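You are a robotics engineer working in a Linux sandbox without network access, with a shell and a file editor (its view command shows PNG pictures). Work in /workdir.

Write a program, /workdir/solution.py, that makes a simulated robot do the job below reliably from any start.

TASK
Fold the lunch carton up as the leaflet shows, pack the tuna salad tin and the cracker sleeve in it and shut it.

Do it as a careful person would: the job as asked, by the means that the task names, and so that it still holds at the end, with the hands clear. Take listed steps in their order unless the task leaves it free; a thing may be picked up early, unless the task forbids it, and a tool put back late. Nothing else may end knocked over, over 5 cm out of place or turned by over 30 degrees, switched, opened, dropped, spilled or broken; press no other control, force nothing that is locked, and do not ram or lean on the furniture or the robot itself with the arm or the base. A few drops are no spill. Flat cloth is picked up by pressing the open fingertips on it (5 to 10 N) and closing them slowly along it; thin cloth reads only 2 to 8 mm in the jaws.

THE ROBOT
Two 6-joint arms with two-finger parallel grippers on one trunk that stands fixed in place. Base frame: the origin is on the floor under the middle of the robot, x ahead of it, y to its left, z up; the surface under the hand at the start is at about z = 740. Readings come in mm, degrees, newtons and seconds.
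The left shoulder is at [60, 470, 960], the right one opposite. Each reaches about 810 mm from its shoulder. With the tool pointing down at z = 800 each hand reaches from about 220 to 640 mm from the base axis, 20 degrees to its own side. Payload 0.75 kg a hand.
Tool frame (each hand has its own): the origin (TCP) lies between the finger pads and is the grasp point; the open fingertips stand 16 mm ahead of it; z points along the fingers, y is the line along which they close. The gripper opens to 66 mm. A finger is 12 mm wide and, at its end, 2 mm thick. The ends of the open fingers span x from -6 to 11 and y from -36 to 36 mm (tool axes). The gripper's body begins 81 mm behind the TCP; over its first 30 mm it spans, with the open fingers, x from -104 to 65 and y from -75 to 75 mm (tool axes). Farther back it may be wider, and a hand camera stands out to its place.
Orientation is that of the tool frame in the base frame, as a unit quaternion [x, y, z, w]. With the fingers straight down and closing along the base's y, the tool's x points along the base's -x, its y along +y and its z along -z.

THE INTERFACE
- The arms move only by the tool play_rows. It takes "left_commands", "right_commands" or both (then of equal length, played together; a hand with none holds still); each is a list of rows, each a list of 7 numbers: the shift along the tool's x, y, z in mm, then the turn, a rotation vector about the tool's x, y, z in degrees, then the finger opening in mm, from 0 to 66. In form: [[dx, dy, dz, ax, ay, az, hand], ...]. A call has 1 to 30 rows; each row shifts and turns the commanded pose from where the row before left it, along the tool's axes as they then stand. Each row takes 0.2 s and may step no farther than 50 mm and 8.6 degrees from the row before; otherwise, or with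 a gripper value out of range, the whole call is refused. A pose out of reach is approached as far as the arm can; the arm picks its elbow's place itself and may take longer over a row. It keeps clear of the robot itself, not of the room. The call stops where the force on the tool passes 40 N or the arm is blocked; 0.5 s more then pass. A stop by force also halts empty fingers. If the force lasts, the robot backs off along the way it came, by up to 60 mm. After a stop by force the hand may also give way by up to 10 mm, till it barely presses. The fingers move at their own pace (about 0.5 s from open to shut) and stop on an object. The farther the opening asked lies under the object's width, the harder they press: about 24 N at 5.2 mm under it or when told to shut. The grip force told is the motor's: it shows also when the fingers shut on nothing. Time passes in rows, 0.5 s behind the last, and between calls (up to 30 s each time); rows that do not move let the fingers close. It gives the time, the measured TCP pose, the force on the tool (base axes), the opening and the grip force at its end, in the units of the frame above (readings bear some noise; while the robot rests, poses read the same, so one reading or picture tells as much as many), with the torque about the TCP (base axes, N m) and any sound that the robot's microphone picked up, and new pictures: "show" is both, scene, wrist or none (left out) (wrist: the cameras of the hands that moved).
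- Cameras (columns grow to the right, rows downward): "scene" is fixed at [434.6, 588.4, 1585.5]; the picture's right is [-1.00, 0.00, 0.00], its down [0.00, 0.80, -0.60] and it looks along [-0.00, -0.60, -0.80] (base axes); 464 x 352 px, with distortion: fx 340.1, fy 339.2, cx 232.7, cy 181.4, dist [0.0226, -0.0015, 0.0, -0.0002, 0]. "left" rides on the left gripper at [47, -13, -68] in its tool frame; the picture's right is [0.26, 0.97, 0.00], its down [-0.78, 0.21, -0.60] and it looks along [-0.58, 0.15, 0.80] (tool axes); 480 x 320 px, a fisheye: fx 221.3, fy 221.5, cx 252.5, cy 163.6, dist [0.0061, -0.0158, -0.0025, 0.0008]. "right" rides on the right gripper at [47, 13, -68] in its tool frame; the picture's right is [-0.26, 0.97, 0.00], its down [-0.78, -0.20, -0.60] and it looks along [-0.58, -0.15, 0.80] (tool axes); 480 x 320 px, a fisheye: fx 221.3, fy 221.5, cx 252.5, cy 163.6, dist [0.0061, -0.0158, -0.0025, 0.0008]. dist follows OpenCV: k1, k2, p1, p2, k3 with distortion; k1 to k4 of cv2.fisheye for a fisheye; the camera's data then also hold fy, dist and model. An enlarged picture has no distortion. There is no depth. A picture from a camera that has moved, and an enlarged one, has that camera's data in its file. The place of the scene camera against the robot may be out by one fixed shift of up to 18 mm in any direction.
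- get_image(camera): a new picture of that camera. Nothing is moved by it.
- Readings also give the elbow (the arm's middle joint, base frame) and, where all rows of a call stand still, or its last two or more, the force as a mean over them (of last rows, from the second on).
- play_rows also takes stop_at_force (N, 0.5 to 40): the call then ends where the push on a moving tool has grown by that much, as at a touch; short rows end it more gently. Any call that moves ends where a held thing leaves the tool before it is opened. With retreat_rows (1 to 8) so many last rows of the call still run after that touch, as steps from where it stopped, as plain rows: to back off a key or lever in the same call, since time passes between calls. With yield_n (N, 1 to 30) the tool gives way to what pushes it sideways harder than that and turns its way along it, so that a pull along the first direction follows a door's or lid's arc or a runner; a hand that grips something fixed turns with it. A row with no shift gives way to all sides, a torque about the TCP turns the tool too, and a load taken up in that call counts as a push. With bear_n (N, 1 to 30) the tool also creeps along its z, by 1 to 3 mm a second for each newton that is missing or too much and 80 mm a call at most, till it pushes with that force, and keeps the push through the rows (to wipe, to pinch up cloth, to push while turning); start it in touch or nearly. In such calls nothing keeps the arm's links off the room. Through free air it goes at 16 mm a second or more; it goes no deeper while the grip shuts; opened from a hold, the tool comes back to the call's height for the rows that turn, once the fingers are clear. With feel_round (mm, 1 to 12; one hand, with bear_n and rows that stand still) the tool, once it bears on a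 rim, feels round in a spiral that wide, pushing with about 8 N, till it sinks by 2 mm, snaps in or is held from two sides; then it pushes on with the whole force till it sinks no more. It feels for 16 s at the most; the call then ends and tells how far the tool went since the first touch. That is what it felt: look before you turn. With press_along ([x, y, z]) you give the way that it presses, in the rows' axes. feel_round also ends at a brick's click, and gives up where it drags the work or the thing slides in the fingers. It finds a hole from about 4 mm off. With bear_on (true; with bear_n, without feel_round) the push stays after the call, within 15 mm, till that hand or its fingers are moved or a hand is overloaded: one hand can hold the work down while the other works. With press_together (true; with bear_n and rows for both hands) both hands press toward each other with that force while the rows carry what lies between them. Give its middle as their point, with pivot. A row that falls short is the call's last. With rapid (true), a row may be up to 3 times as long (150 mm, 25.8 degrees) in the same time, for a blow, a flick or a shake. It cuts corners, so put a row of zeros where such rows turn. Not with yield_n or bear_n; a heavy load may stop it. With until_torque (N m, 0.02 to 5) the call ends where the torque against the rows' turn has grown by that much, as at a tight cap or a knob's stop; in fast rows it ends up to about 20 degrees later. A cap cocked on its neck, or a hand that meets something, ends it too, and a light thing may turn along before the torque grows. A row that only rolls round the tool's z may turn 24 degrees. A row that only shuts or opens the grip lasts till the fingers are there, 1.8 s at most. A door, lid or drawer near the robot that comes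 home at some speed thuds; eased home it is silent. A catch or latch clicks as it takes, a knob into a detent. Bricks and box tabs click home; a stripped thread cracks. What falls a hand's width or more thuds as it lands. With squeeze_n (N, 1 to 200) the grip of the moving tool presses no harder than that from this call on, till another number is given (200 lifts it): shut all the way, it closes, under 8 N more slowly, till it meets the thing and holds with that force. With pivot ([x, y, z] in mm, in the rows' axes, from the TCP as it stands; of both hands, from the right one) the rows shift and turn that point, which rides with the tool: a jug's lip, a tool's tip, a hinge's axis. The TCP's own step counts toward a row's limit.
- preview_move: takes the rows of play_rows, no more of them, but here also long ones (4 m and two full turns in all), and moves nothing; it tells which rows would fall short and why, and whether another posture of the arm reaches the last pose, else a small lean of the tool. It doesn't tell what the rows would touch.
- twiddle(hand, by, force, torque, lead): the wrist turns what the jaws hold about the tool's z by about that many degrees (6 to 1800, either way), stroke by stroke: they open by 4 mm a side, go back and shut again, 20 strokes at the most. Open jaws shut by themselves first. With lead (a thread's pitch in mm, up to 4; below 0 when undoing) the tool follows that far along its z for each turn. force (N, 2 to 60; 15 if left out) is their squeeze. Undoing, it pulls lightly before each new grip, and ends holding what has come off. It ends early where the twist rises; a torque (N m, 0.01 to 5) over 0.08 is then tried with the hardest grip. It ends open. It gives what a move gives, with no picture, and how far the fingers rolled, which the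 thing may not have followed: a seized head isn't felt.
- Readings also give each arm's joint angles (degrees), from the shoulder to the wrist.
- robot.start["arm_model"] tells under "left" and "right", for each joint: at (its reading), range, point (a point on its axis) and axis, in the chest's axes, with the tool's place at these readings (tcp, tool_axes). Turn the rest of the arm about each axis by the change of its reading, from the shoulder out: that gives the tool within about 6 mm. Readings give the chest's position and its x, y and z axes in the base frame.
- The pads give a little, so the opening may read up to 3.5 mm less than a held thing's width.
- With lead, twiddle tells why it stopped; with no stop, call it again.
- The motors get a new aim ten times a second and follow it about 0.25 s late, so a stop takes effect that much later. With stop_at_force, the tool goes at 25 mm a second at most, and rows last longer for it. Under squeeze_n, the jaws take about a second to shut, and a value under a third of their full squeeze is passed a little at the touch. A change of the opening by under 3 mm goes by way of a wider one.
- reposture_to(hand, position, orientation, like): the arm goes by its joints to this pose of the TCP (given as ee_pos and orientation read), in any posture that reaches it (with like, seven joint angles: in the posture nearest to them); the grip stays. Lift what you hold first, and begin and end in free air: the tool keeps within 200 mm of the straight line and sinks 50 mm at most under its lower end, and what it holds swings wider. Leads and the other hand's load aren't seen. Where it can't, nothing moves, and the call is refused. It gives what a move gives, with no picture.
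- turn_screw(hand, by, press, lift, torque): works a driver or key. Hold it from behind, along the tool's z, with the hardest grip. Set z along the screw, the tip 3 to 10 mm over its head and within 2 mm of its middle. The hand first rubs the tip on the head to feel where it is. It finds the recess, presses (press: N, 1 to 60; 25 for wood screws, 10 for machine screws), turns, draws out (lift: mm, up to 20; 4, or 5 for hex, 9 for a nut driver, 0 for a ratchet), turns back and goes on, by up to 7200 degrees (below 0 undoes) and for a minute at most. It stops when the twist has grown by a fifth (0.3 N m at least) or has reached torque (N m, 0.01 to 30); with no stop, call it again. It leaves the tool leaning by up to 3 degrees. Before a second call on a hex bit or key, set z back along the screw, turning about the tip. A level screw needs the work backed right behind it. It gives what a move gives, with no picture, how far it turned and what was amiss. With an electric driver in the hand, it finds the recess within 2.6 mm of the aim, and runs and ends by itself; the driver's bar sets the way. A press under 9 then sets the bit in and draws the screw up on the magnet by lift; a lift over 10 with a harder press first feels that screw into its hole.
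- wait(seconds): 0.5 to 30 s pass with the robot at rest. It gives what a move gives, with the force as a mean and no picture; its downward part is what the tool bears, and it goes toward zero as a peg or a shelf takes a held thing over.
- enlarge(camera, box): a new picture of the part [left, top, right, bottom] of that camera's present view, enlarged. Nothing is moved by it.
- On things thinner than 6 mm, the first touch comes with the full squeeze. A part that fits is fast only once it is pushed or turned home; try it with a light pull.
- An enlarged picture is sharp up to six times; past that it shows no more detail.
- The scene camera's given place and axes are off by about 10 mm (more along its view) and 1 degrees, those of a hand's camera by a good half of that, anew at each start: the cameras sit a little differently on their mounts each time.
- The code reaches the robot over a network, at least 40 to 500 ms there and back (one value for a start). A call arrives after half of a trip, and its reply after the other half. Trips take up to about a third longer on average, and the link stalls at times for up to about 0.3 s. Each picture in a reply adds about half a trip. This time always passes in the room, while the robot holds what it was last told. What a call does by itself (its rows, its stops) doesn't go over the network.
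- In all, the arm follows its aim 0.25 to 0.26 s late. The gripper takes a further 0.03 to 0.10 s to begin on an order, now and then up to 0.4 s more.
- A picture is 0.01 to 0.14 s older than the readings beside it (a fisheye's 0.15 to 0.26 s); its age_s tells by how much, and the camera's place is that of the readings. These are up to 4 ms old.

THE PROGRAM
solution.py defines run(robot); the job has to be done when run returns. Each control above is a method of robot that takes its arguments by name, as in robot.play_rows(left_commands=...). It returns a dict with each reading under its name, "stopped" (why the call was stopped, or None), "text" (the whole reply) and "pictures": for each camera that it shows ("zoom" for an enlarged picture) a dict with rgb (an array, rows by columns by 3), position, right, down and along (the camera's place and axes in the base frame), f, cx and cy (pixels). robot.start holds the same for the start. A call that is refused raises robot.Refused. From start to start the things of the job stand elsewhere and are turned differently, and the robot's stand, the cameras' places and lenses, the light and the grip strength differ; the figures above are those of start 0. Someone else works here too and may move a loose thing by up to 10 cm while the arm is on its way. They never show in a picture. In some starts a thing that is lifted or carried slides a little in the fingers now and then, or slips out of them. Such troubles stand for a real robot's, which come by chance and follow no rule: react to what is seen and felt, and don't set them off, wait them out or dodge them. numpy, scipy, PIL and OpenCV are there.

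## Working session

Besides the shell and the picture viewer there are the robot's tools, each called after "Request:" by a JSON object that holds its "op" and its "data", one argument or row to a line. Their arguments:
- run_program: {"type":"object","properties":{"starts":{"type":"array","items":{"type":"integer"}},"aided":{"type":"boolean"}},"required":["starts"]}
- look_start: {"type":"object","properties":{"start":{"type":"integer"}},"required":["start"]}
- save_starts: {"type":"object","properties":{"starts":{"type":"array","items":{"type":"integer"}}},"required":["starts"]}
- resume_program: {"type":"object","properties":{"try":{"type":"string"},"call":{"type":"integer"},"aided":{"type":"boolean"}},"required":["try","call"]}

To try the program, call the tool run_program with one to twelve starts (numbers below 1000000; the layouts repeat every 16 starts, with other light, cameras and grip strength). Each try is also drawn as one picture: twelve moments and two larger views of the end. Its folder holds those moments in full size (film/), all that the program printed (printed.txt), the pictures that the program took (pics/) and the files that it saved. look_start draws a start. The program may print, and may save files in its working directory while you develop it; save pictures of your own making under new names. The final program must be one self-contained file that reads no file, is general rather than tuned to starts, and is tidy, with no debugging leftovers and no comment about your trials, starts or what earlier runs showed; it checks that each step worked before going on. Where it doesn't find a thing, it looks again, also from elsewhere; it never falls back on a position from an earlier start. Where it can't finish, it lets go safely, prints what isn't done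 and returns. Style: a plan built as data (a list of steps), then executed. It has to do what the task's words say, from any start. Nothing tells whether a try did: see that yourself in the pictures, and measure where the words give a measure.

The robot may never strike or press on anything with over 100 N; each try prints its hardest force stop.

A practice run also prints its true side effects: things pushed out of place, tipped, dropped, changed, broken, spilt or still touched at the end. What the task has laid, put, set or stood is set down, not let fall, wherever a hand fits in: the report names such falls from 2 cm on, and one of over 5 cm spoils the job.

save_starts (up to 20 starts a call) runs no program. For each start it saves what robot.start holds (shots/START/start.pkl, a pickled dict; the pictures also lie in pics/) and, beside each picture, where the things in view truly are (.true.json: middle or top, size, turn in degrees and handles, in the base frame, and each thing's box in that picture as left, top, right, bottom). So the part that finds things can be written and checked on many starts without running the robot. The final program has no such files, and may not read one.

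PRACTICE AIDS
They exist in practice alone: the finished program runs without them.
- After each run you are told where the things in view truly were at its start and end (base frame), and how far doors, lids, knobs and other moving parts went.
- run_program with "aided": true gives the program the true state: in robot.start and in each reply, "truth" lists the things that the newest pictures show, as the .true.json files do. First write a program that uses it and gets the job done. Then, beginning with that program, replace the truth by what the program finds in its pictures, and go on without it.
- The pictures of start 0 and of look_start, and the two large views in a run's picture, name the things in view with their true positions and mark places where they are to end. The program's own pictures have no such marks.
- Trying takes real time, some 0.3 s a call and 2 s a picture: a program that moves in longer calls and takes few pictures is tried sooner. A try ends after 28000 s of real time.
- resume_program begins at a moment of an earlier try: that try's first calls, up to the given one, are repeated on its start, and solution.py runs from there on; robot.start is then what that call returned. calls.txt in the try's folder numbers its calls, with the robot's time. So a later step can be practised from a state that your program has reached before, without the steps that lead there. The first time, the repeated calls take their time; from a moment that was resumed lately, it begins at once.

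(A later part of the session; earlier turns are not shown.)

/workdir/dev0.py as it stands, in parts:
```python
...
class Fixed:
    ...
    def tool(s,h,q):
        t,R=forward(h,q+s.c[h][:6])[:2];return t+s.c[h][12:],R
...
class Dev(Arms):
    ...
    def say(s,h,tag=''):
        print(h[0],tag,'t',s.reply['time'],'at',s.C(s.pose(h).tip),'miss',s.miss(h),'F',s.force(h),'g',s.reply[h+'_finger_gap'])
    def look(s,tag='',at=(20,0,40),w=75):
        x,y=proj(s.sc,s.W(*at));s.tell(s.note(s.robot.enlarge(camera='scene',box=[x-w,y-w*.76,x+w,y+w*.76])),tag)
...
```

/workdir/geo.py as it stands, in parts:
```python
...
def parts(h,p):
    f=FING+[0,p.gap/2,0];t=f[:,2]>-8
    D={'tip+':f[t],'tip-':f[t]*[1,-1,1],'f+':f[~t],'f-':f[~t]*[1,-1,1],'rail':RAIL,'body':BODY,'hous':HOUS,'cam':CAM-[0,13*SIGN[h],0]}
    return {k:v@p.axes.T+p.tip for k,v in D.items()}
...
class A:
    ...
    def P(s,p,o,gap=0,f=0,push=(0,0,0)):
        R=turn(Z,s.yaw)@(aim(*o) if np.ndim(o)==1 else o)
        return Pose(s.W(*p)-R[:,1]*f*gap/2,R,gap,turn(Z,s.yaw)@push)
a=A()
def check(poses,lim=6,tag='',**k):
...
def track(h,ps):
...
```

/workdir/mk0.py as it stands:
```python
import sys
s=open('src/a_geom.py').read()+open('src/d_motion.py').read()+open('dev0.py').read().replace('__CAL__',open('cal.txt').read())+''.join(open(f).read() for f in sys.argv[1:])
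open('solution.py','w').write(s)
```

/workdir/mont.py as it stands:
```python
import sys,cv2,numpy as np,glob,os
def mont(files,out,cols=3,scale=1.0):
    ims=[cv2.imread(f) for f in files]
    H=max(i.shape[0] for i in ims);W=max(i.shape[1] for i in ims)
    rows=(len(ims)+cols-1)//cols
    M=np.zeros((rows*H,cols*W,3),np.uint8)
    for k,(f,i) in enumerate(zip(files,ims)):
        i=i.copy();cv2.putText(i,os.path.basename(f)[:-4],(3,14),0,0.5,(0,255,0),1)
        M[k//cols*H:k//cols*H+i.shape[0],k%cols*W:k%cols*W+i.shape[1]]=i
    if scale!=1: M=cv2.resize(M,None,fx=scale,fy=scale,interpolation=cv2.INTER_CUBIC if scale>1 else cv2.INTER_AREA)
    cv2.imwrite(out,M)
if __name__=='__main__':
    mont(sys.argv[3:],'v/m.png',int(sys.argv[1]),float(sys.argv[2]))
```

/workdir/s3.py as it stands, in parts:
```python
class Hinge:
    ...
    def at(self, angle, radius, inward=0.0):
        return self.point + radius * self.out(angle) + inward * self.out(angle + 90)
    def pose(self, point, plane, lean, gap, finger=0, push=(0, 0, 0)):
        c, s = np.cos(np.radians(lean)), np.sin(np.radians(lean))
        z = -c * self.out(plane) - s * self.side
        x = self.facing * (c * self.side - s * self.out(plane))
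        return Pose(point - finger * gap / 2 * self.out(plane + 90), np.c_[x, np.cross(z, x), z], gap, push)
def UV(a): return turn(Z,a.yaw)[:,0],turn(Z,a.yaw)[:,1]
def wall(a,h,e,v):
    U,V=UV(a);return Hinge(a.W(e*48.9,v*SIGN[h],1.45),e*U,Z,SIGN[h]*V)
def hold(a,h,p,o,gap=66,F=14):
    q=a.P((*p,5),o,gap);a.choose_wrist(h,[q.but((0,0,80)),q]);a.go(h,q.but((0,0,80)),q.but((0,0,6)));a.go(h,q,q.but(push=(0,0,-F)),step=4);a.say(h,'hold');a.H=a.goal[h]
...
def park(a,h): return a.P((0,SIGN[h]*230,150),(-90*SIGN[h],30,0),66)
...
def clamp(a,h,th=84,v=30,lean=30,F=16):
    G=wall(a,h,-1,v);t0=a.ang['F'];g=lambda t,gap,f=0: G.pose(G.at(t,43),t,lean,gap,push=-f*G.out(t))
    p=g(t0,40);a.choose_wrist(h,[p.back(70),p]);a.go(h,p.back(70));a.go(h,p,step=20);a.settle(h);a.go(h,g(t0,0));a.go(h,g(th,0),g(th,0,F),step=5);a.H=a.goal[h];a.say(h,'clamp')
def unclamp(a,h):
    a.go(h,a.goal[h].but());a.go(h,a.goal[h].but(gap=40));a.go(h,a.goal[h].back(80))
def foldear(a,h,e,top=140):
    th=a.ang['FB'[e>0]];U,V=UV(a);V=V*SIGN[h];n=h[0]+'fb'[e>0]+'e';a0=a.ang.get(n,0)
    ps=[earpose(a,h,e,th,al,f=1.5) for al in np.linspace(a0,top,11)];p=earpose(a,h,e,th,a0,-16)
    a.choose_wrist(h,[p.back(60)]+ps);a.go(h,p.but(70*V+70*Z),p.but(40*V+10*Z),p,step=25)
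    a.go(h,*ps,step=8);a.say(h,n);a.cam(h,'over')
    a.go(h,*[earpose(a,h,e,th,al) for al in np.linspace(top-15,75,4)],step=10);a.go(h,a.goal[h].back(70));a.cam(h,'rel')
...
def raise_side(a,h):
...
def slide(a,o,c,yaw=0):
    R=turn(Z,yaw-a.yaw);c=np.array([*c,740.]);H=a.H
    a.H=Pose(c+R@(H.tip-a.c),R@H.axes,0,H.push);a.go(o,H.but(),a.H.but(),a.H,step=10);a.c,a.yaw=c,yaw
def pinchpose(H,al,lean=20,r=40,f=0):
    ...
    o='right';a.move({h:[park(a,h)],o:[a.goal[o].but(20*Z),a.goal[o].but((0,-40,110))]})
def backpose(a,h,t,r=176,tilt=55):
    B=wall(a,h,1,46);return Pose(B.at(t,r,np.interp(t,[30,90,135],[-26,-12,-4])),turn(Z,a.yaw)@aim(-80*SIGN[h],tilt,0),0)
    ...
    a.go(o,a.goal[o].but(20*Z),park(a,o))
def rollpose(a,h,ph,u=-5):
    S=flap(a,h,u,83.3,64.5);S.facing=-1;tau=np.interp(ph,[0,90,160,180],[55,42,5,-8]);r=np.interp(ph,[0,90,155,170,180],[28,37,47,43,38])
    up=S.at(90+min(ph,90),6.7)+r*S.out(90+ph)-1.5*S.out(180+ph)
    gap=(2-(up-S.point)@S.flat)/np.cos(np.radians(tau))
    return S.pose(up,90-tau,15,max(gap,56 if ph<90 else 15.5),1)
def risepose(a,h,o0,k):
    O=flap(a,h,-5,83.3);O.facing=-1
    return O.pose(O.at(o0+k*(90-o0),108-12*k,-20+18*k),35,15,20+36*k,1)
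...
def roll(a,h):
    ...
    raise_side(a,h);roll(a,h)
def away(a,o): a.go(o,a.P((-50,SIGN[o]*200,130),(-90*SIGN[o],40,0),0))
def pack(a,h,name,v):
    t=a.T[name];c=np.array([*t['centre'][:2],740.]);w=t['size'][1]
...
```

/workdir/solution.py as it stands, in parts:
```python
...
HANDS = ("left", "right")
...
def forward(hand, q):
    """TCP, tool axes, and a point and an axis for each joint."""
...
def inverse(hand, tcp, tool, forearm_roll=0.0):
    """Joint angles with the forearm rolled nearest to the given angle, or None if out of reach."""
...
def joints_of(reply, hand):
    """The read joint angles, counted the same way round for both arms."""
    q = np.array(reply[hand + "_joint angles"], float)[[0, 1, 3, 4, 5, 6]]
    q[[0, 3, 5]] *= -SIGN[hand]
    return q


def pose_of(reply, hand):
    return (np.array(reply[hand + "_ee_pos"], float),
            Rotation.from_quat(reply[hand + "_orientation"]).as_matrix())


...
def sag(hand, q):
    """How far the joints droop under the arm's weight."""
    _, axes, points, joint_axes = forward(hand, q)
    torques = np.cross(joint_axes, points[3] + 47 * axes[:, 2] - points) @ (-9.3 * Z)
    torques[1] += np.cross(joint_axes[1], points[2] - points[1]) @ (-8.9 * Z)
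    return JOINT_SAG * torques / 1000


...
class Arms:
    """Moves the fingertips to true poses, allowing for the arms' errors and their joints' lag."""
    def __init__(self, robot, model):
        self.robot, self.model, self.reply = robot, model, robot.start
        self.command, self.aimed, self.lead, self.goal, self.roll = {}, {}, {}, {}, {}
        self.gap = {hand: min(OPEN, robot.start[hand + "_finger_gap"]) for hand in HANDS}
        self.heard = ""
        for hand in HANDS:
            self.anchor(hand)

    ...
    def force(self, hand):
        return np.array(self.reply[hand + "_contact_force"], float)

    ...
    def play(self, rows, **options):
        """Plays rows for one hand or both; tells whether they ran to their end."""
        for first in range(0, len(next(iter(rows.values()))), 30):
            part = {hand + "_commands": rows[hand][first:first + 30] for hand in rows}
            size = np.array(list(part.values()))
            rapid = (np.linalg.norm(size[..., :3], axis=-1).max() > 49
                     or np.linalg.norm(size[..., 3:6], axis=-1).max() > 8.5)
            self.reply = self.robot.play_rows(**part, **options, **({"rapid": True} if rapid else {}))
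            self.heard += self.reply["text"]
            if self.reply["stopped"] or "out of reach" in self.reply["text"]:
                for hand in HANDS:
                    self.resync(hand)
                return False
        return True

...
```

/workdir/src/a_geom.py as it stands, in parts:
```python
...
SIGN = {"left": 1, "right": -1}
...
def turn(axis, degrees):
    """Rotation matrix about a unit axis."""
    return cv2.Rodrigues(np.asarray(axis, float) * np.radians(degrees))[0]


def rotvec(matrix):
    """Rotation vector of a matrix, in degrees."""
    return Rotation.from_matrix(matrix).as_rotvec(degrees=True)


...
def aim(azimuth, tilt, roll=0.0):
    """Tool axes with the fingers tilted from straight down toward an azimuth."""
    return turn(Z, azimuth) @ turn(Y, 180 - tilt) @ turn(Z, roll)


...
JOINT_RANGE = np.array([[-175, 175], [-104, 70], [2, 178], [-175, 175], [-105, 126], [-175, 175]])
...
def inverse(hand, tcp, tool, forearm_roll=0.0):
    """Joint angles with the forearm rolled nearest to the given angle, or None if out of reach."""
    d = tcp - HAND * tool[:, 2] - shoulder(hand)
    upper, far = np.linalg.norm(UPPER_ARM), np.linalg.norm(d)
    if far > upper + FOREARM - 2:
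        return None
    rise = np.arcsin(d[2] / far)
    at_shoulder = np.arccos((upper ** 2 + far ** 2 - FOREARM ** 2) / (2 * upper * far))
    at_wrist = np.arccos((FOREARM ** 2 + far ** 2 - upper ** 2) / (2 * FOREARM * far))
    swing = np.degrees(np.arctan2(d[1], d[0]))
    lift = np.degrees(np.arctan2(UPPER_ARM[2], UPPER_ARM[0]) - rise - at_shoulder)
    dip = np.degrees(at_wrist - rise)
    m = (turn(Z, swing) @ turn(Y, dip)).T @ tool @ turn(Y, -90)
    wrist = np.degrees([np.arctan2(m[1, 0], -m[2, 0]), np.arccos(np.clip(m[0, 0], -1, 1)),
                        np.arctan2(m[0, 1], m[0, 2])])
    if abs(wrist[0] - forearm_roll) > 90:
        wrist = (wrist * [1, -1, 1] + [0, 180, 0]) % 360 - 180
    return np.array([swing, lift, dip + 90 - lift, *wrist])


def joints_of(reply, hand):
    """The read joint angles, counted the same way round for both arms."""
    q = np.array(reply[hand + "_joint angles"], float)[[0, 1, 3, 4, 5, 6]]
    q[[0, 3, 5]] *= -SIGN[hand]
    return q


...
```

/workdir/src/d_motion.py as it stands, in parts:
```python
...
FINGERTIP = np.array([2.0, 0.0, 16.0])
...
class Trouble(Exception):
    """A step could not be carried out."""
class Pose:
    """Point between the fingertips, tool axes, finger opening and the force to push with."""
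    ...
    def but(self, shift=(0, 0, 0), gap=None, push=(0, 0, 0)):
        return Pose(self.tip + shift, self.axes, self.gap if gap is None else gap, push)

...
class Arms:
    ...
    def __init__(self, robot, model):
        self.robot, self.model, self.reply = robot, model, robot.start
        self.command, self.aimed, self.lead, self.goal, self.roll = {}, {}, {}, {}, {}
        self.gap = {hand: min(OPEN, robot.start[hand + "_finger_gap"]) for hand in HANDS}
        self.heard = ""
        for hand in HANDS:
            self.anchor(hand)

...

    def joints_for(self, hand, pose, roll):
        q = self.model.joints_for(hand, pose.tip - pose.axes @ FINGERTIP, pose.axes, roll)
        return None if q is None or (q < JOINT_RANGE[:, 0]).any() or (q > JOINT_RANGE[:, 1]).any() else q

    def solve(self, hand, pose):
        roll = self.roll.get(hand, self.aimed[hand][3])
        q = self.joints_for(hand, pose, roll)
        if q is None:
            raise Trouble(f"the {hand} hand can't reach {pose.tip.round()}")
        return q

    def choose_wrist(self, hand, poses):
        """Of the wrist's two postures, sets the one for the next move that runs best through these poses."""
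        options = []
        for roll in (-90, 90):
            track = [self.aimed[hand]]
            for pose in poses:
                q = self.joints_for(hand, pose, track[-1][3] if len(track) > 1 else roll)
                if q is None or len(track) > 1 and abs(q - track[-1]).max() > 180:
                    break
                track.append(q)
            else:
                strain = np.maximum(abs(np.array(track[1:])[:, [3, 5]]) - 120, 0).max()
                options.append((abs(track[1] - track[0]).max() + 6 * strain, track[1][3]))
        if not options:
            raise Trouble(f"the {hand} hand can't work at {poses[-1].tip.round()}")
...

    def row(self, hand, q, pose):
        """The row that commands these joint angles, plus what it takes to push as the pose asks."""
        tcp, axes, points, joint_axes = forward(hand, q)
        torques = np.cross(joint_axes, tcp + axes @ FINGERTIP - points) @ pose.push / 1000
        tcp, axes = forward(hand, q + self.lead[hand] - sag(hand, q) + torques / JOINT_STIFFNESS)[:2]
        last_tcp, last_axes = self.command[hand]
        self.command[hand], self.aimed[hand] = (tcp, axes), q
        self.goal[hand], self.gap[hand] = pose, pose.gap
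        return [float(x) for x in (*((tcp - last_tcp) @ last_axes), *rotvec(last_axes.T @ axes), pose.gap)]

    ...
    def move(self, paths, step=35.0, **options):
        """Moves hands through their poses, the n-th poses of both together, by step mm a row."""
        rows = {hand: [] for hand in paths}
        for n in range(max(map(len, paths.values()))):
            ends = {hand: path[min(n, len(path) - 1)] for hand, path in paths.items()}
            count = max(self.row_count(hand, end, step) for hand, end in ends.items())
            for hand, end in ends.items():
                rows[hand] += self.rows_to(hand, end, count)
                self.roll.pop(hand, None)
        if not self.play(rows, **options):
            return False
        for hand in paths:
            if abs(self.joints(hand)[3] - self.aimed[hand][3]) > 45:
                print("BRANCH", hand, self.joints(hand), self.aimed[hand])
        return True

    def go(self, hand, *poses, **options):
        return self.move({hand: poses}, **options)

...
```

View /workdir/runs/045_start0/film.png

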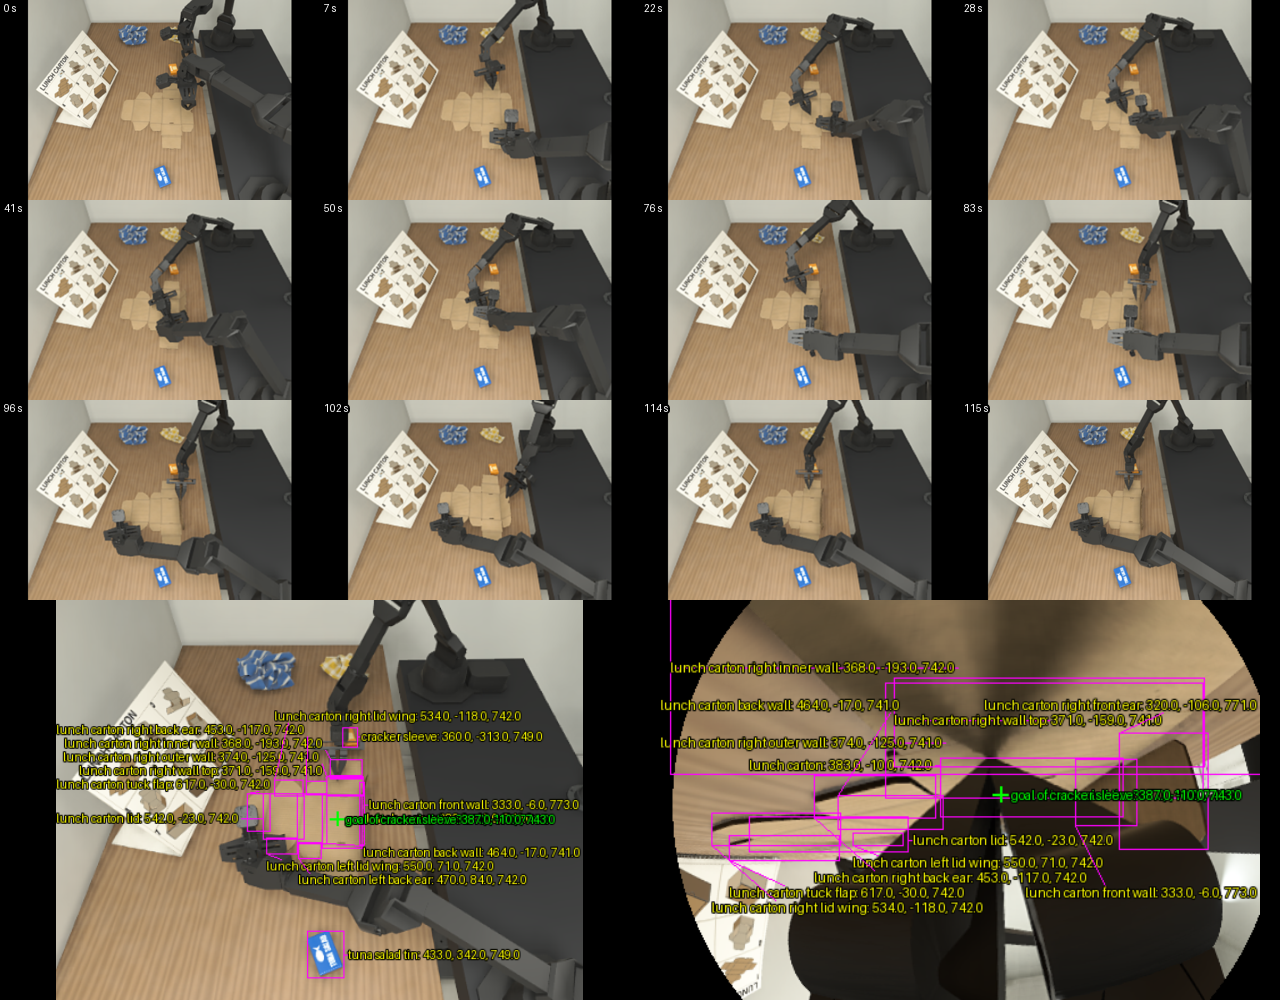

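```bash
cd /workdir; python3 mont.py 3 0.8 runs/002_start1/pics/00[124]_zoom.png; cat e_back.py; python3 -c "
import json,glob
for s in range(16):
  d=json.load(open(glob.glob('shots/%d/pics/*scene.true.json'%s)[0]))
  T={t['name']:t for t in d['things']}
  print(s,[(T[n]['centre'][:2],T[n]['yaw']) if n in T else None for n in ('lunch carton','tuna salad tin','cracker sleeve')])
  if s==1:
    for n in T:
      if 'lid' in n or 'tuck' in n: print({k:v for k,v in T[n].items() if k!='box'})
"
```

```text
def back(a):
    h='left';o='right'
    a.move({o:[a.goal[o].but((0,0,20)),a.goal[o].but((0,-20,90))],h:[a.goal[h].back(50),a.goal[h].back(110)]})
    hold(a,o,(-8,55),(90,35,-90),0,22)
    H=wall(a,h,1,86)
    scoop(a,h,H,61.3,N=10,follow=.7)
    a.look()
    t0=a.ang['B'];B=wall(a,h,1,46)
    b=lambda t: Pose(B.at(t,176,np.interp(t,[30,90],[-26,-12])),turn(Z,a.yaw)@aim(-80,58,0),0)
    p=b(t0-3);U,V=UV(a)
    a.move({o:[a.goal[o].but((0,0,20)),a.goal[o].but((0,-20,90))],h:[a.goal[h].back(80,0)]})
    hold(a,o,(0,-105),(90,45,0),0,22)
    a.choose_wrist(h,[p.but(60*V+50*Z),p]+[b(t) for t in (50,80,110,145)])
    a.go(h,p.but(60*V+50*Z),p.but(50*V),p,step=20);a.say(h,'in');a.cam(h)
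    a.go(h,*[b(t) for t in np.linspace(t0+5,70,5)],step=15);a.look()
    a.go(h,*[b(t) for t in np.linspace(80,143,7)],step=15);a.say(h,'over');a.look();a.robot.wait(seconds=30);a.robot.wait(seconds=30)
    a.go(h,*[b(t) for t in np.linspace(135,65,7)],step=20);a.go(h,a.goal[h].but(100*V),park(a,h));a.look()
def run(robot):
    a=Dev(robot);back(a)
0 [([382.0, -1.0], -92.0), ([433.0, 342.0], -69.0), ([360.0, -313.0], -81.0)]
1 [([364.0, 51.0], -83.0), ([411.0, 304.0], -104.0), ([437.0, -295.0], -99.0)]
{'name': 'lunch carton left lid wing', 'centre': [510.0, 164.0, 741.0], 'handles': [[517.0, 188.0, 741.0]], 'moves': 'turns', 'axis': [0.99, 0.12, 0.0], 'pivot': [512.0, 141.0, 741.0], 'now': 0.0, 'shut_open': [90.0, 0.0]}
2 [([345.0, -27.0], -118.0), ([333.0, 303.0], -82.0), ([445.0, -318.0], -93.0)]
3 [([340.0, 69.0], -68.0), ([415.0, 351.0], -63.0), ([293.0, -229.0], -82.0)]
4 [([354.0, -33.0], -53.0), ([357.0, 306.0], -102.0), ([389.0, -297.0], -64.0)]
5 [([360.0, -26.0], -74.0), ([408.0, 353.0], -119.0), ([294.0, -309.0], -97.0)]
6 [([334.0, 72.0], -71.0), ([368.0, 303.0], -104.0), ([385.0, -301.0], -97.0)]
7 [([328.0, 26.0], -85.0), ([354.0, 321.0], -72.0), ([329.0, -301.0], -79.0)]
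8 [([327.0, 14.0], -73.0), ([432.0, 310.0], -106.0), ([308.0, -285.0], -82.0)]
9 [([368.0, 89.0], -124.0), ([379.0, 353.0], -112.0), ([370.0, -192.0], -124.0)]
10 [([356.0, 26.0], -64.0), ([414.0, 329.0], -94.0), ([376.0, -317.0], -121.0)]
11 [([387.0, 8.0], -61.0), ([414.0, 342.0], -111.0), ([336.0, -301.0], -117.0)]
12 [([332.0, 22.0], -89.0), ([349.0, 327.0], -101.0), ([406.0, -263.0], -94.0)]
13 [([369.0, 86.0], -114.0), ([366.0, 323.0], -61.0), ([440.0, -341.0], -64.0)]
14 [([362.0, -36.0], -112.0), ([430.0, 333.0], -121.0), ([376.0, -348.0], -109.0)]
15 [([332.0, 60.0], -68.0), ([404.0, 354.0], -53.0), ([383.0, -319.0], -56.0)]
```

View /workdir/v/m.png

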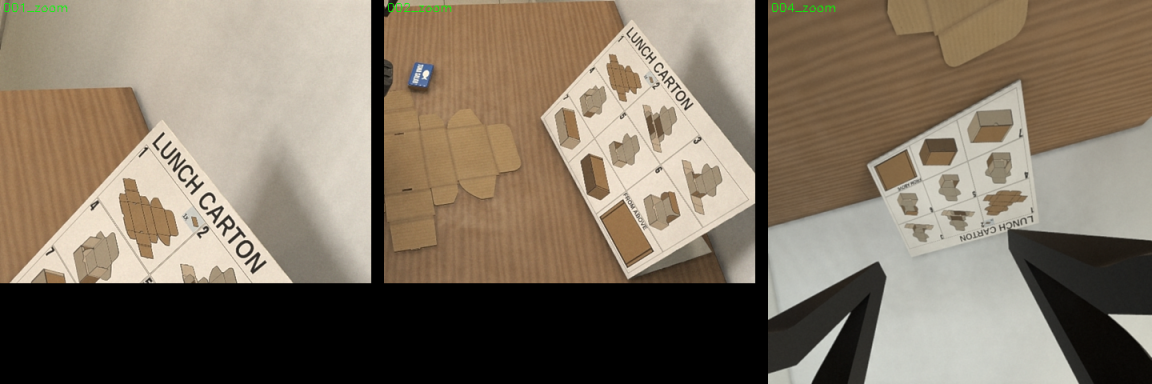

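```bash
cd /workdir; python3 - <<'E'
s=open('s3.py').read()
i=s.index('def backpose');j=s.index('def rollpose')
s=s[:i]+'''def backpose(a,h,t,r=179,tilt=58):
    B=wall(a,h,1,42);R=turn(Z,a.yaw)@aim(-85*SIGN[h],tilt,-90*SIGN[h]);return Pose(B.at(t,r,np.interp(t,[10,90,135],[-18,-8,-4]))-33*SIGN[h]*R[:,1],R,66)
def back(a,over=160):
    h='left';o='right';clamp(a,o,a.ang['F'],30,50,0);slide(a,o,(350,0),20);H=a.H;G=wall(a,o,-1,30);U,V=UV(a);F=a.ang['F']
    up=G.pose(G.at(F-42,43)+35*Z,F-42,50,0)
    b=lambda *k: backpose(a,h,*k);p=b(10)
    a.choose_wrist(h,[p.but(60*V+50*Z),p]+[b(t) for t in (50,80,110)]+[b(135,179,25),b(160,52,25)])
    a.go(h,p.but(70*V+90*Z),p.but(60*V));a.go(o,up,step=8);c,y=a.c,a.yaw;a.look('up');a.c,a.yaw=c,y
    a.go(h,p,step=15);a.go(o,H,step=8);unclamp(a,o);a.look('dn');a.c,a.yaw=c,y
    a.go(o,park(a,o).but(gap=0));hold(a,o,(10,-136),(90,45,0),0,22);a.look()
    for t in (50,90,130): a.go(h,*[b(x) for x in (t-30,t-20,t-10,t)],step=18);a.look(t)
    a.go(h,b(138,179,25),b(140,110,25),b(142,52,25),step=15);a.look()
    a.go(h,b(150,52,25),b(over,52,25).but(push=-3*Z),step=3);a.say(h,'over');a.look();a.robot.wait(seconds=25);a.look()
    a.go(h,b(140,52,25),b(135,179,25),b(125),b(100),b(75),step=20);a.go(h,a.goal[h].but(100*V),park(a,h));a.look()
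    a.go(o,a.goal[o].but(20*Z),park(a,o))
'''+s[j:]
open('s3.py','w').write(s)
E
cat > g1.py <<'E'
exec(open('geo.py').read());exec(open('s3.py').read())
a.c=np.array([350,0,740.]);a.yaw=20;a.ang=dict(B=90,F=89,L=0);h='left'
ho=a.P((10,-136,5),(90,45,0),0)
K=((10,),(40,),(70,),(100,),(130,),(138,179,25),(140,110,25),(142,52,25),(150,52,25))
for k in K: check({h:backpose(a,h,*k),'right':ho},4,tag=k,B=k[0],F=90)
track(h,[backpose(a,h,*k) for k in K])
G=wall(a,'right',-1,30)
check({'right':G.pose(G.at(46,43)+35*Z,46,50,0)});print(max(v[:,0].max() for v in parts(h,backpose(a,h,10)).values()))
E
python3 g1.py
```

```text
(10,) L[89, 78, -33, -142], f+/T 0, R[95, 61, 53, -127], tip+/table 1, tip-/table 1, hands tip- 236
(40,) L[96, 87, -30, -155], f+/T 0, R[95, 61, 53, -127], tip+/table 1, tip-/table 1, hands tip- 213
(70,) L[106, 89, -24, -163], tip+/T 2, f+/T 0, R[95, 61, 53, -127], tip+/table 1, tip-/table 1, hands tip- 174
(100,) L[116, 72, -14, -154], tip+/T 0, f+/T 0, R[95, 61, 53, -127], tip+/table 1, tip-/table 1, hands tip- 157
(130,) L[123, 4, -14, -94], tip+/T 0, f+/T 0, R[95, 61, 53, -127], tip+/table 1, tip-/table 1, hands tip- 151
(138, 179, 25) L[94, 1, 37, -92], tip+/T 0, f+/T 1, R[95, 61, 53, -127], tip+/table 1, tip-/table 1, hands f- 127
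(140, 110, 25) L[96, -4, 31, -82], tip+/L 0, f+/L 2, R[95, 61, 53, -127], tip+/table 1, tip-/table 1, hands f- 115
(142, 52, 25) L[94, -9, 27, -72], tip+/B 0, f+/B 2, f+/L 3, R[95, 61, 53, -127], tip+/table 1, tip-/table 1, hands rail 114
(150, 52, 25) L[95, -9, 26, -73], tip+/B 0, f+/B 3, R[95, 61, 53, -127], tip+/table 1, tip-/table 1, hands rail 114
   -102/33/38 -93/30/25 -91/24/17 -108/14/26 -176/14/86 -179/-37/88 176/-31/98 171/-27/108 171/-26/107
   78/-33/-142 87/-30/-155 89/-24/-163 72/-14/-154 4/-14/-94 1/37/-92 -4/31/-82 -9/27/-72 -9/26/-73
 R[132, -37, -47, -39], hous/stand 27
626.3853231507363
```

```bash
cd /workdir; sed -i 's/slide(a,o,(350,0),20)/slide(a,o,(370,0),20)/' s3.py; cat > e.py <<'E'
def run(robot):
    a=Dev(robot);a.look();back(a)
E
python3 mk0.py s3.py e.py
```

```text
(no output)
```

Request:
{"op": "resume_program", "data": {
  "try": "045_start0",
  "call": 31,
  "aided": true
}}

```text
start 0: the program ran to its end; ended at 166 s after 39 calls; force stops 0; side effects: none; picture: runs/048_start0/film.png
truly, at the start (base frame, mm): lunch carton middle [382.0, -1.0, 741.0], turned -92.0 degrees; tuna salad tin middle [433.0, 342.0, 749.0], turned -69.0 degrees; lunch carton inside top [386.0, -1.0, 743.0], turned -92.0 degrees; cracker sleeve middle [360.0, -313.0, 749.0], turned -81.0 degrees; lunch carton left front ear middle [306.0, 102.0, 741.0], turned to -0.0 degrees (shut 90.0, open 0.0); lunch carton left outer wall middle [386.0, 114.0, 741.0], turned to -0.0 degrees (shut 90.0, open 0.0); lunch carton left wall top middle [387.0, 148.0, 741.0], turned to -0.0 degrees (shut 90.0, open 0.0); lunch carton left inner wall middle [388.0, 182.0, 741.0], turned to -0.0 degrees (shut 90.0, open 0.0); lunch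 carton right wall top middle [377.0, -151.0, 741.0], turned to -0.0 degrees (shut 90.0, open 0.0); lunch carton right front ear middle [300.0, -100.0, 741.0], turned to -0.0 degrees (shut 90.0, open 0.0); lunch carton right inner wall middle [376.0, -185.0, 741.0], turned to -0.0 degrees (shut 90.0, open 0.0); lunch carton right outer wall middle [378.0, -116.0, 741.0], turned to -0.0 degrees (shut 90.0, open 0.0); lunch carton front wall middle [302.0, 1.0, 741.0], turned to 0.0 degrees (shut 90.0, open 0.0); lunch carton left back ear middle [464.0, 97.0, 741.0], turned to 0.0 degrees (shut 90.0, open 0.0); lunch carton right back ear middle [458.0, -105.0, 741.0], turned to 0.0 degrees (shut 90.0, open 0.0); lunch carton back wall middle [463.0, -4.0, 741.0], turned to -0.0 degrees (shut 90.0, open 0.0)
truly, at the end (base frame, mm): lunch carton middle [364.0, -1.0, 742.0], turned -69.0 degrees; tuna salad tin middle [433.0, 342.0, 749.0], turned -69.0 degrees; lunch carton inside top [368.0, 0.0, 743.0], turned -69.0 degrees; cracker sleeve middle [360.0, -313.0, 749.0], turned -81.0 degrees; lunch carton left lid wing middle [380.0, 107.0, 851.0], turned to 0.1 degrees (shut 90.0, open 0.0); lunch carton right lid wing middle [450.0, -70.0, 851.0], turned to 0.8 degrees (shut 90.0, open 0.0); lunch carton right inner wall middle [431.0, -172.0, 743.0], turned to 0.9 degrees (shut 90.0, open 0.0); lunch carton left inner wall middle [297.0, 170.0, 742.0], turned to 0.1 degrees (shut 90.0, open 0.0); lunch carton right wall top middle [419.0, -141.0, 742.0], turned to 1.2 degrees (shut 90.0, open 0.0); lunch carton left wall top middle [309.0, 138.0, 742.0], turned to 0.1 degrees (shut 90.0, open 0.0); lunch carton left back ear middle [378.0, 113.0, 771.0], turned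 to -10.2 degrees (shut 90.0, open 0.0); lunch carton right back ear middle [452.0, -75.0, 771.0], turned to -10.2 degrees (shut 90.0, open 0.0); lunch carton right front ear middle [349.0, -116.0, 771.0], turned to -13.3 degrees (shut 90.0, open 0.0); lunch carton left front ear middle [275.0, 72.0, 771.0], turned to -13.3 degrees (shut 90.0, open 0.0); lunch carton right outer wall middle [406.0, -108.0, 742.0], turned to -0.0 degrees (shut 90.0, open 0.0); lunch carton left outer wall middle [322.0, 106.0, 741.0], turned to 0.0 degrees (shut 90.0, open 0.0)
truly, parts that move: lunch carton left front ear turns from 90 (shut) to 0 (open) degrees: -0 at the start, -28.6 to 0.1 on the way, -13.3 at the end; lunch carton left outer wall turns from 90 (shut) to 0 (open) degrees: -0 at the start, -0 to 0.6 on the way, 0 at the end; lunch carton left wall top turns from 90 (shut) to 0 (open) degrees: -0 at the start, -0 to 0.1 on the way, 0.1 at the end; lunch carton left inner wall turns from 90 (shut) to 0 (open) degrees: -0 at the start, -0 to 0.1 on the way, 0.1 at the end; lunch carton right wall top turns from 90 (shut) to 0 (open) degrees: -0 at the start, -0 to 4.8 on the way, 1.2 at the end; lunch carton right front ear turns from 90 (shut) to 0 (open) degrees: -0 at the start, -28.6 to 0.3 on the way, -13.3 at the end; lunch carton right inner wall turns from 90 (shut) to 0 (open) degrees: -0 at the start, -0 to 1 on the way, 0.9 at the end; lunch carton right outer wall turns from 90 (shut) to 0 (open) degrees: -0 at the start, -0.2 to 7.7 on the way, -0 at the end
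  LOOK  [387.9  -6. ] -3.9 0 F=88 lfe=-13 rfe=-13
r clamp t 88.0 at [-50.4 -30.6  44.2] miss [ 0.1 -0.6 -0.2] F [ 1.8  1.7 -0.3] g 2.4
  LOOK up [367.9  -0. ] 20.6 7 F=54 lfe=-13 rbe=1 rfe=-13 riw=1 row=1 rwt=1
  LOOK dn [369.    0.7] 19.7 6 B=1 F=88 rbe=1 rfe=-13 riw=1 rlw=1 row=1 rwt=1
r hold t 111.8 at [  10.  -133.6    5.6] miss [-0.8  2.2  0.6] F [-3.2 -3.2 24.6] g 0.0
  LOOK  [369.    0.3] 19.8 5 B=4 F=88 L=3 rbe=4 rfe=-13 riw=1 rlw=1 row=5 rwt=2
  LOOK 50 [368.9  -0.8] 20.1 11 B=31 F=88 L=11 rbe=2 rfe=-13 riw=1 rlw=1 row=8 rwt=5
  LOOK 90 [368.   0.] 20.3 6 B=83 F=88 L=9 rbe=-7 rfe=-13 riw=1 rlw=1 row=6 rwt=3
  LOOK 130 [368.   0.] 20.3 4 B=129 F=88 L=6 lfe=-13 rbe=-4 rfe=-13 riw=1 rlw=1 row=3 rwt=3
  LOOK  [368.1   0.3] 20.0 0 B=137 F=88 L=2 lbe=-5 lfe=-13 rbe=-5 rfe=-13 riw=1 rlw=1 rwt=2
l over t 126.9 at [21.8 11.7 45.3] miss [16.9  5.7  8.4] F [ 3.2  4.1 10.4] g 64.9
  LOOK  [368.    0.2] 20.3 0 B=142 F=88 L=2 lbe=-10 rbe=-10 rfe=-13 riw=1 rlw=1 rwt=2
  LOOK  [366.8   0.2] 20.8 0 B=146 F=87 L=1 lbe=-24 rbe=-24 rfe=-13 riw=1 rlw=1 rwt=2
  LOOK  [364.2  -0.3] 21.9 0 B=87 F=87 L=2 rbe=-10 rfe=-13 riw=1 rlw=1 rwt=2
```

```bash
cd /workdir; cat > e.py <<'E'
def run(robot):
    a=Dev(robot);a.look()
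    clamp(a,'right',88);slide(a,'right',(385,0));foldear(a,'left',-1);foldear(a,'left',1);away(a,'left');unclamp(a,'right');away(a,'right');a.look()
    clamp(a,'left',88);foldear(a,'right',-1);foldear(a,'right',1);raise_side(a,'right');away(a,'right');unclamp(a,'left');away(a,'left');a.look()
    clamp(a,'right',88);raise_side(a,'left');roll(a,'left');away(a,'left');unclamp(a,'right');away(a,'right');a.look()
    clamp(a,'left',88);roll(a,'right');away(a,'right');unclamp(a,'left');away(a,'left');a.look()
E
python3 mk0.py s3.py e.py; tail -2 runs/048_start0/calls.txt
```

```text
69 163.9 s enlarge
70 165.8 s play_rows
```

Request:
{"op": "resume_program", "data": {
  "try": "048_start0",
  "call": 70,
  "aided": true
}}

```text
start 0: the program crashed; ended at 168 s after 4 calls; force stops 0; side effects: none; picture: runs/049_start0/film.png
truly, at the start (base frame, mm): lunch carton middle [382.0, -1.0, 741.0], turned -92.0 degrees; tuna salad tin middle [433.0, 342.0, 749.0], turned -69.0 degrees; lunch carton inside top [386.0, -1.0, 743.0], turned -92.0 degrees; cracker sleeve middle [360.0, -313.0, 749.0], turned -81.0 degrees; lunch carton left front ear middle [306.0, 102.0, 741.0], turned to -0.0 degrees (shut 90.0, open 0.0); lunch carton left outer wall middle [386.0, 114.0, 741.0], turned to -0.0 degrees (shut 90.0, open 0.0); lunch carton left wall top middle [387.0, 148.0, 741.0], turned to -0.0 degrees (shut 90.0, open 0.0); lunch carton left inner wall middle [388.0, 182.0, 741.0], turned to -0.0 degrees (shut 90.0, open 0.0); lunch carton right wall top middle [377.0, -151.0, 741.0], turned to -0.0 degrees (shut 90.0, open 0.0); lunch carton right front ear middle [300.0, -100.0, 741.0], turned to -0.0 degrees (shut 90.0, open 0.0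); lunch carton right inner wall middle [376.0, -185.0, 741.0], turned to -0.0 degrees (shut 90.0, open 0.0); lunch carton right outer wall middle [378.0, -116.0, 741.0], turned to -0.0 degrees (shut 90.0, open 0.0); lunch carton front wall middle [302.0, 1.0, 741.0], turned to 0.0 degrees (shut 90.0, open 0.0); lunch carton left back ear middle [464.0, 97.0, 741.0], turned to 0.0 degrees (shut 90.0, open 0.0); lunch carton right back ear middle [458.0, -105.0, 741.0], turned to 0.0 degrees (shut 90.0, open 0.0); lunch carton back wall middle [463.0, -4.0, 741.0], turned to -0.0 degrees (shut 90.0, open 0.0)
truly, at the end (base frame, mm): lunch carton middle [364.0, -1.0, 742.0], turned -69.0 degrees; tuna salad tin middle [433.0, 342.0, 749.0], turned -69.0 degrees; lunch carton inside top [368.0, 0.0, 743.0], turned -69.0 degrees; cracker sleeve middle [360.0, -313.0, 749.0], turned -81.0 degrees; lunch carton left lid wing middle [380.0, 107.0, 851.0], turned to 0.1 degrees (shut 90.0, open 0.0); lunch carton right lid wing middle [450.0, -70.0, 851.0], turned to 0.8 degrees (shut 90.0, open 0.0); lunch carton right inner wall middle [431.0, -172.0, 743.0], turned to 0.9 degrees (shut 90.0, open 0.0); lunch carton left inner wall middle [297.0, 170.0, 742.0], turned to 0.1 degrees (shut 90.0, open 0.0); lunch carton right wall top middle [419.0, -141.0, 742.0], turned to 1.2 degrees (shut 90.0, open 0.0); lunch carton left wall top middle [309.0, 138.0, 742.0], turned to 0.1 degrees (shut 90.0, open 0.0); lunch carton left back ear middle [378.0, 113.0, 771.0], turned to -10.2 degrees (shut 90.0, open 0.0); lunch carton right back ear middle [452.0, -75.0, 771.0], turned to -10.2 degrees (shut 90.0, open 0.0); lunch carton right front ear middle [349.0, -116.0, 771.0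], turned to -13.3 degrees (shut 90.0, open 0.0); lunch carton left front ear middle [275.0, 72.0, 771.0], turned to -13.3 degrees (shut 90.0, open 0.0); lunch carton right outer wall middle [406.0, -108.0, 742.0], turned to -0.0 degrees (shut 90.0, open 0.0); lunch carton left outer wall middle [322.0, 106.0, 741.0], turned to 0.0 degrees (shut 90.0, open 0.0)
truly, parts that move: lunch carton left front ear turns from 90 (shut) to 0 (open) degrees: -0 at the start, -13.4 to -0 on the way, -13.3 at the end; lunch carton left outer wall turns from 90 (shut) to 0 (open) degrees: -0 at the start, -0.2 to -0 on the way, 0 at the end; lunch carton left wall top turns from 90 (shut) to 0 (open) degrees: -0 at the start, -0 to 0.1 on the way, 0.1 at the end; lunch carton left inner wall turns from 90 (shut) to 0 (open) degrees: -0 at the start, -0 to 0.1 on the way, 0.1 at the end; lunch carton right wall top turns from 90 (shut) to 0 (open) degrees: -0 at the start, -0 to 4.8 on the way, 1.2 at the end; lunch carton right front ear turns from 90 (shut) to 0 (open) degrees: -0 at the start, -13.4 to -0 on the way, -13.3 at the end; lunch carton right inner wall turns from 90 (shut) to 0 (open) degrees: -0 at the start, -0 to 1 on the way, 0.9 at the end; lunch carton right outer wall turns from 90 (shut) to 0 (open) degrees: -0 at the start, -0.2 to 7.7 on the way, -0 at the end
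  LOOK  [364.2  -1.2] 21.4 0 lbe=-10 lfe=-13 rbe=-10 rfe=-13 riw=1 rlw=1 rwt=1
Traceback (most recent call last):
  File "solution.py", line 467, in run
    clamp(a,'right',88);slide(a,'right',(385,0));foldear(a,'left',-1);foldear(a,'left',1);away(a,'left');unclamp(a,'right');away(a,'right');a.look()
    ~~~~~^^^^^^^^^^^^^^
  File "solution.py", line 360, in clamp
    G=wall(a,h,-1,v);t0=a.ang['F'];g=lambda t,gap,f=0: G.pose(G.at(t,43),t,lean,gap,push=-f*G.out(t))
                        ~~~~~^^^^^
KeyError: 'F'
```

```bash
cd /workdir; sed -i 's/a=Dev(robot);a.look()/a=Dev(robot);a.ang.update(F=87,B=87);a.look()/' e.py
cat > dry.py <<'E'
import sys
exec(open('solution.py').read())
class Fake:
    def __init__(s):
        s.q={h:np.array([-52.5*SIGN[h],19.9,77.7,0,83.6,-52*SIGN[h]]) for h in HANDS};s.c={h:forward(h,s.q[h])[:2] for h in HANDS};s.g={h:66 for h in HANDS};s.t=0;s.start=s.r()
    def r(s):
        d=dict(time=round(s.t),text='',stopped=None,pictures={})
        for h in HANDS:
            q=s.q[h].copy();t,R=forward(h,q)[:2];q[[0,3,5]]*=-SIGN[h]
            d.update({h+'_ee_pos':t,h+'_orientation':Rotation.from_matrix(R).as_quat(),h+'_finger_gap':s.g[h],h+'_contact_force':[0,0,0],h+'_joint angles':np.insert(q,2,0)})
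        return d
    def set(s,h):
        q=inverse(h,*s.c[h],s.q[h][3])
        if q is None: print('FAKE UNREACH',h,s.c[h][0]);return
        if abs(q-s.q[h]).max()>25: print('FAKE JUMP',h,q,s.q[h])
        s.q[h]=q+sag(h,q)
    def reposture_to(s,**k): return s.r()
    wait=get_image=enlarge=reposture_to
    def play_rows(s,**k):
        for h in HANDS:
            for r in k.get(h+'_commands',[]):
                t,R=s.c[h];s.c[h]=t+R@r[:3],R@turn(r[3:6],1);s.g[h]=r[6];s.set(h);s.t+=.2
        return s.r()
c0=eval(sys.argv[1])
def note(s,r):
    if not hasattr(s,'c'): s.c=np.array([*c0[:2],740.]);s.yaw=c0[2];s.ang.update(F=87,B=87,L=0,low=44,row=44);s.T={'tuna salad tin':dict(centre=[433,342,749],size=[82,52],yaw=-69,tilt=0),'cracker sleeve':dict(centre=[360,-313,749],size=[80,48],yaw=-81,tilt=0)}
Dev.note=note;Dev.look=Dev.cam=Dev.say=Dev.zoom=lambda *a,**k:None;Dev.play=Arms.play
f=Fake();run(f);print('ok',f.t)
E
python3 mk0.py s3.py e.py; python3 dry.py 364,-1,21
```

```text
Traceback (most recent call last):
  File "/workdir/dry.py", line 28, in <module>
    f=Fake();run(f);print('ok',f.t)
             ~~~^^^
  File "<string>", line 469, in run
  File "<string>", line 443, in roll
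  File "<string>", line 181, in choose_wrist
Trouble: the left hand can't work at [380.  83. 768.]
```

```bash
cd /workdir; cat > g1.py <<'E'
exec(open('geo.py').read());exec(open('s3.py').read())
a.ang=dict(B=88,F=88,L=0);h='left'
for c in ((350,0,0),(385,0,0),(350,0,-15),(385,0,-15),(350,40,0),(350,0,15)):
    a.c=np.array([*c[:2],740.]);a.yaw=c[2];print(c)
    ps=[risepose(a,h,44,x) for x in (0,.5,1)]+[rollpose(a,h,x) for x in (45,90,120,155,180)];track(h,ps)
E
python3 g1.py
```

```text
(350, 0, 0)
   -127/47/-93 -130/41/-99 -135/37/-100 -132/25/-106 -131/17/-109 167/-10/-45 -164/-33/-72 -159/-54/-73
   53/-47/87 50/-41/81 45/-37/80 48/-25/74 49/-17/71 -13/10/135 16/33/108 21/54/107
(385, 0, 0)
   -120/45/-99 -122/40/-105 -126/36/-106 -121/25/-115 -115/17/-122 161/-13/-37 -166/-35/-66 -159/-56/-68
   60/-45/81 58/-40/75 54/-36/74 59/-25/65 65/-17/58 -19/13/143 14/35/114 21/56/112
(350, 0, -15)
   -94/50/-111 -96/47/-116 -101/44/-117 -96/34/-126 -92/27/-131 -42/19/180 7/31/133 22/49/123
   86/-50/69 84/-47/64 79/-44/63 84/-34/54 88/-27/49 138/-19/-0 -173/-31/-47 -158/-49/-57
(385, 0, -15)
   -88/51/-117 -90/48/-122 -94/45/-123 -88/36/-132 -83/29/-138 -38/23/179 5/33/139 21/50/128
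   92/-51/63 90/-48/58 86/-45/57 92/-36/48 97/-29/42 142/-23/-1 -175/-33/-41 -159/-50/-52
(350, 40, 0)
   -120/50/-92 -123/45/-98 -130/41/-99 -129/29/-104 -131/21/-105 145/-7/-20 -163/-28/-71 -157/-49/-73
   60/-50/88 57/-45/82 50/-41/81 51/-29/76 49/-21/75 -35/7/160 17/28/109 23/49/107
(350, 0, 15)
   -169/51/-81 -172/41/-82 -177/36/-81 -4/-22/105 -16/-14/117 39/13/64 21/38/86 19/61/92
   11/-51/99 8/-41/98 3/-36/99 -4/-22/105 -16/-14/117 39/13/64 21/38/86 19/61/92
```

```bash
cd /workdir; python3 - <<'E'
s=open('src/d_motion.py').read()
i=s.index('    def joints_for');j=s.index('    def row(self')
s=s[:i]+'''    def joints_for(self, hand, pose, roll):
        q = self.model.joints_for(hand, pose.tip - pose.axes @ FINGERTIP, pose.axes, roll)
        return None if q is None or (q < JOINT_RANGE[:, 0]).any() or (q > JOINT_RANGE[:, 1]).any() else q

    def solve(self, hand, pose):
        q = self.joints_for(hand, pose, self.roll[hand])
        if q is None:
            raise Trouble(f"the {hand} hand can't reach {pose.tip.round()}")
        return q

    def choose_wrist(self, hand, poses):
        """Sets the forearm's roll about which the wrist runs most calmly through these poses."""
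        options = []
        for roll in range(-150, 151, 15):
            track = [self.joints_for(hand, pose, roll) for pose in poses]
            if all(q is not None for q in track):
                track = np.array(track)
                strain = np.maximum(abs(track[:, [3, 5]]) - 130, 0).max()
                swing = abs(np.diff(track[:, 3])).sum() + abs(track[:, 3] - roll).max()
                options.append((abs(track[0] - self.aimed[hand]).max() / 2 + 2 * swing + 4 * strain, roll))
        if not options:
            raise Trouble(f"the {hand} hand can't work at {poses[-1].tip.round()}")
        self.roll[hand] = min(options)[1]

'''+s[j:]
s=s.replace("                self.roll.pop(hand, None)\n","").replace("self.goal, self.roll = {}, {}, {}, {}, {}","self.goal = {}, {}, {}, {}\n        self.roll = dict.fromkeys(HANDS, 0.0)")
open('src/d_motion.py','w').write(s)
s=open('src/a_geom.py').read()
i=s.index('    wrist = np.degrees([np.arctan2(m[1, 0]');j=s.index('def joints_of')
s=s[:i]+'''    rolls = np.radians(forearm_roll + np.arange(-100, 100, 0.2))
    astray = m[1, 0] * np.cos(rolls) + m[2, 0] * np.sin(rolls)
    roll = np.degrees(rolls[np.argmin(astray ** 2 + (rolls - np.radians(forearm_roll)) ** 2 / 120)])
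    m = turn(X, -roll) @ m
    bend = np.degrees(np.arctan2(-m[2, 0], m[0, 0]))
    m = turn(Y, -bend) @ m
    return np.array([swing, lift, dip + 90 - lift, roll, bend, np.degrees(np.arctan2(m[2, 1], m[2, 2]))])


'''+s[j:]
s=s.replace('"""Joint angles with the forearm rolled nearest to the given angle, or None if out of reach."""','''"""Joint angles with the forearm rolled near the given angle, or None if out of reach.

    Where the wrist is almost straight, the tool points a little astray rather than the forearm swinging round.
    """''')
open('src/a_geom.py','w').write(s)
s=open('s3.py').read()
s=s.replace("def away(a,o): a.go(o,a.P((-50,SIGN[o]*200,130),(-90*SIGN[o],40,0),0))","def away(a,o):\n    p=a.P((-50,SIGN[o]*200,130),(-90*SIGN[o],40,0),0);a.choose_wrist(o,[p]);a.go(o,p)")
s=s.replace("a.H=Pose(c+R@(H.tip-a.c),R@H.axes,0,H.push);a.go","a.H=Pose(c+R@(H.tip-a.c),R@H.axes,0,H.push);a.go")
open('s3.py','w').write(s)
E
cat > e.py <<'E'
def run(robot):
    a=Dev(robot);a.ang.update(F=87,B=87);a.look()
    clamp(a,'right',88);slide(a,'right',(375,0));foldear(a,'left',-1);foldear(a,'left',1);away(a,'left');unclamp(a,'right');away(a,'right');a.look()
    clamp(a,'left',88);foldear(a,'right',-1);foldear(a,'right',1);raise_side(a,'right');away(a,'right');unclamp(a,'left');away(a,'left');a.look()
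    clamp(a,'right',88);raise_side(a,'left');slide(a,'right',(375,0),8);roll(a,'left');away(a,'left');unclamp(a,'right');away(a,'right');a.look()
    clamp(a,'left',88);slide(a,'left',(375,0),-8);roll(a,'right');away(a,'right');unclamp(a,'left');away(a,'left');a.look()
E
cat >> dry.py <<'E'
E
python3 - <<'E'
s=open('dry.py').read()
s=s.replace("f=Fake()","""_m=Arms.move
def mv(s,paths,**k):
    for h,ps in paths.items():
        Q=np.array([s.aimed[h]]+[s.solve(h,p) for p in ps]);e=max(np.linalg.norm(rotvec(s.model.tool(h,q)[1].T@p.axes)) for q,p in zip(Q[1:],ps))
        f=sys._getframe(1);f=f.f_back if f.f_code.co_name=='go' else f
        if e>1.5 or abs(np.diff(Q[:,3])).max()>40: print(f.f_code.co_name,f.f_lineno,h,'err %.1f'%e,' '.join('%.0f/%.0f/%.0f'%tuple(q[3:]) for q in Q[::len(Q)//5+1]))
    return _m(s,paths,**k)
Arms.move=mv
f=Fake()""")
open('dry.py','w').write(s)
E
python3 mk0.py s3.py e.py; python3 dry.py 364,-1,21
```

```text
foldear 368 left err 0.4 0/84/-52 77/-32/-44 54/-35/-22 48/-32/-22
away 459 left err 0.0 64/-25/-42 121/-43/-72
clamp 362 left err 0.1 121/-43/-72 -33/28/66
foldear 368 right err 0.3 61/40/-108 -74/-32/44 -51/-36/22 -45/-33/22
raise_side 378 right err 0.2 -62/-26/43 99/46/-60 111/50/-79
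away 459 right err 0.1 104/37/-59 61/40/-108
roll 445 left err 0.2 -102/37/59 45/-47/88
roll 449 left err 1.6 30/-14/83 36/-6/77 20/2/94 16/10/98
away 459 left err 0.2 20/67/102 -66/30/103
roll 445 right err 0.4 55/48/-111 -43/-48/-88
away 459 right err 0.1 -17/66/-101 68/30/-103
ok 159.79999999999947
```

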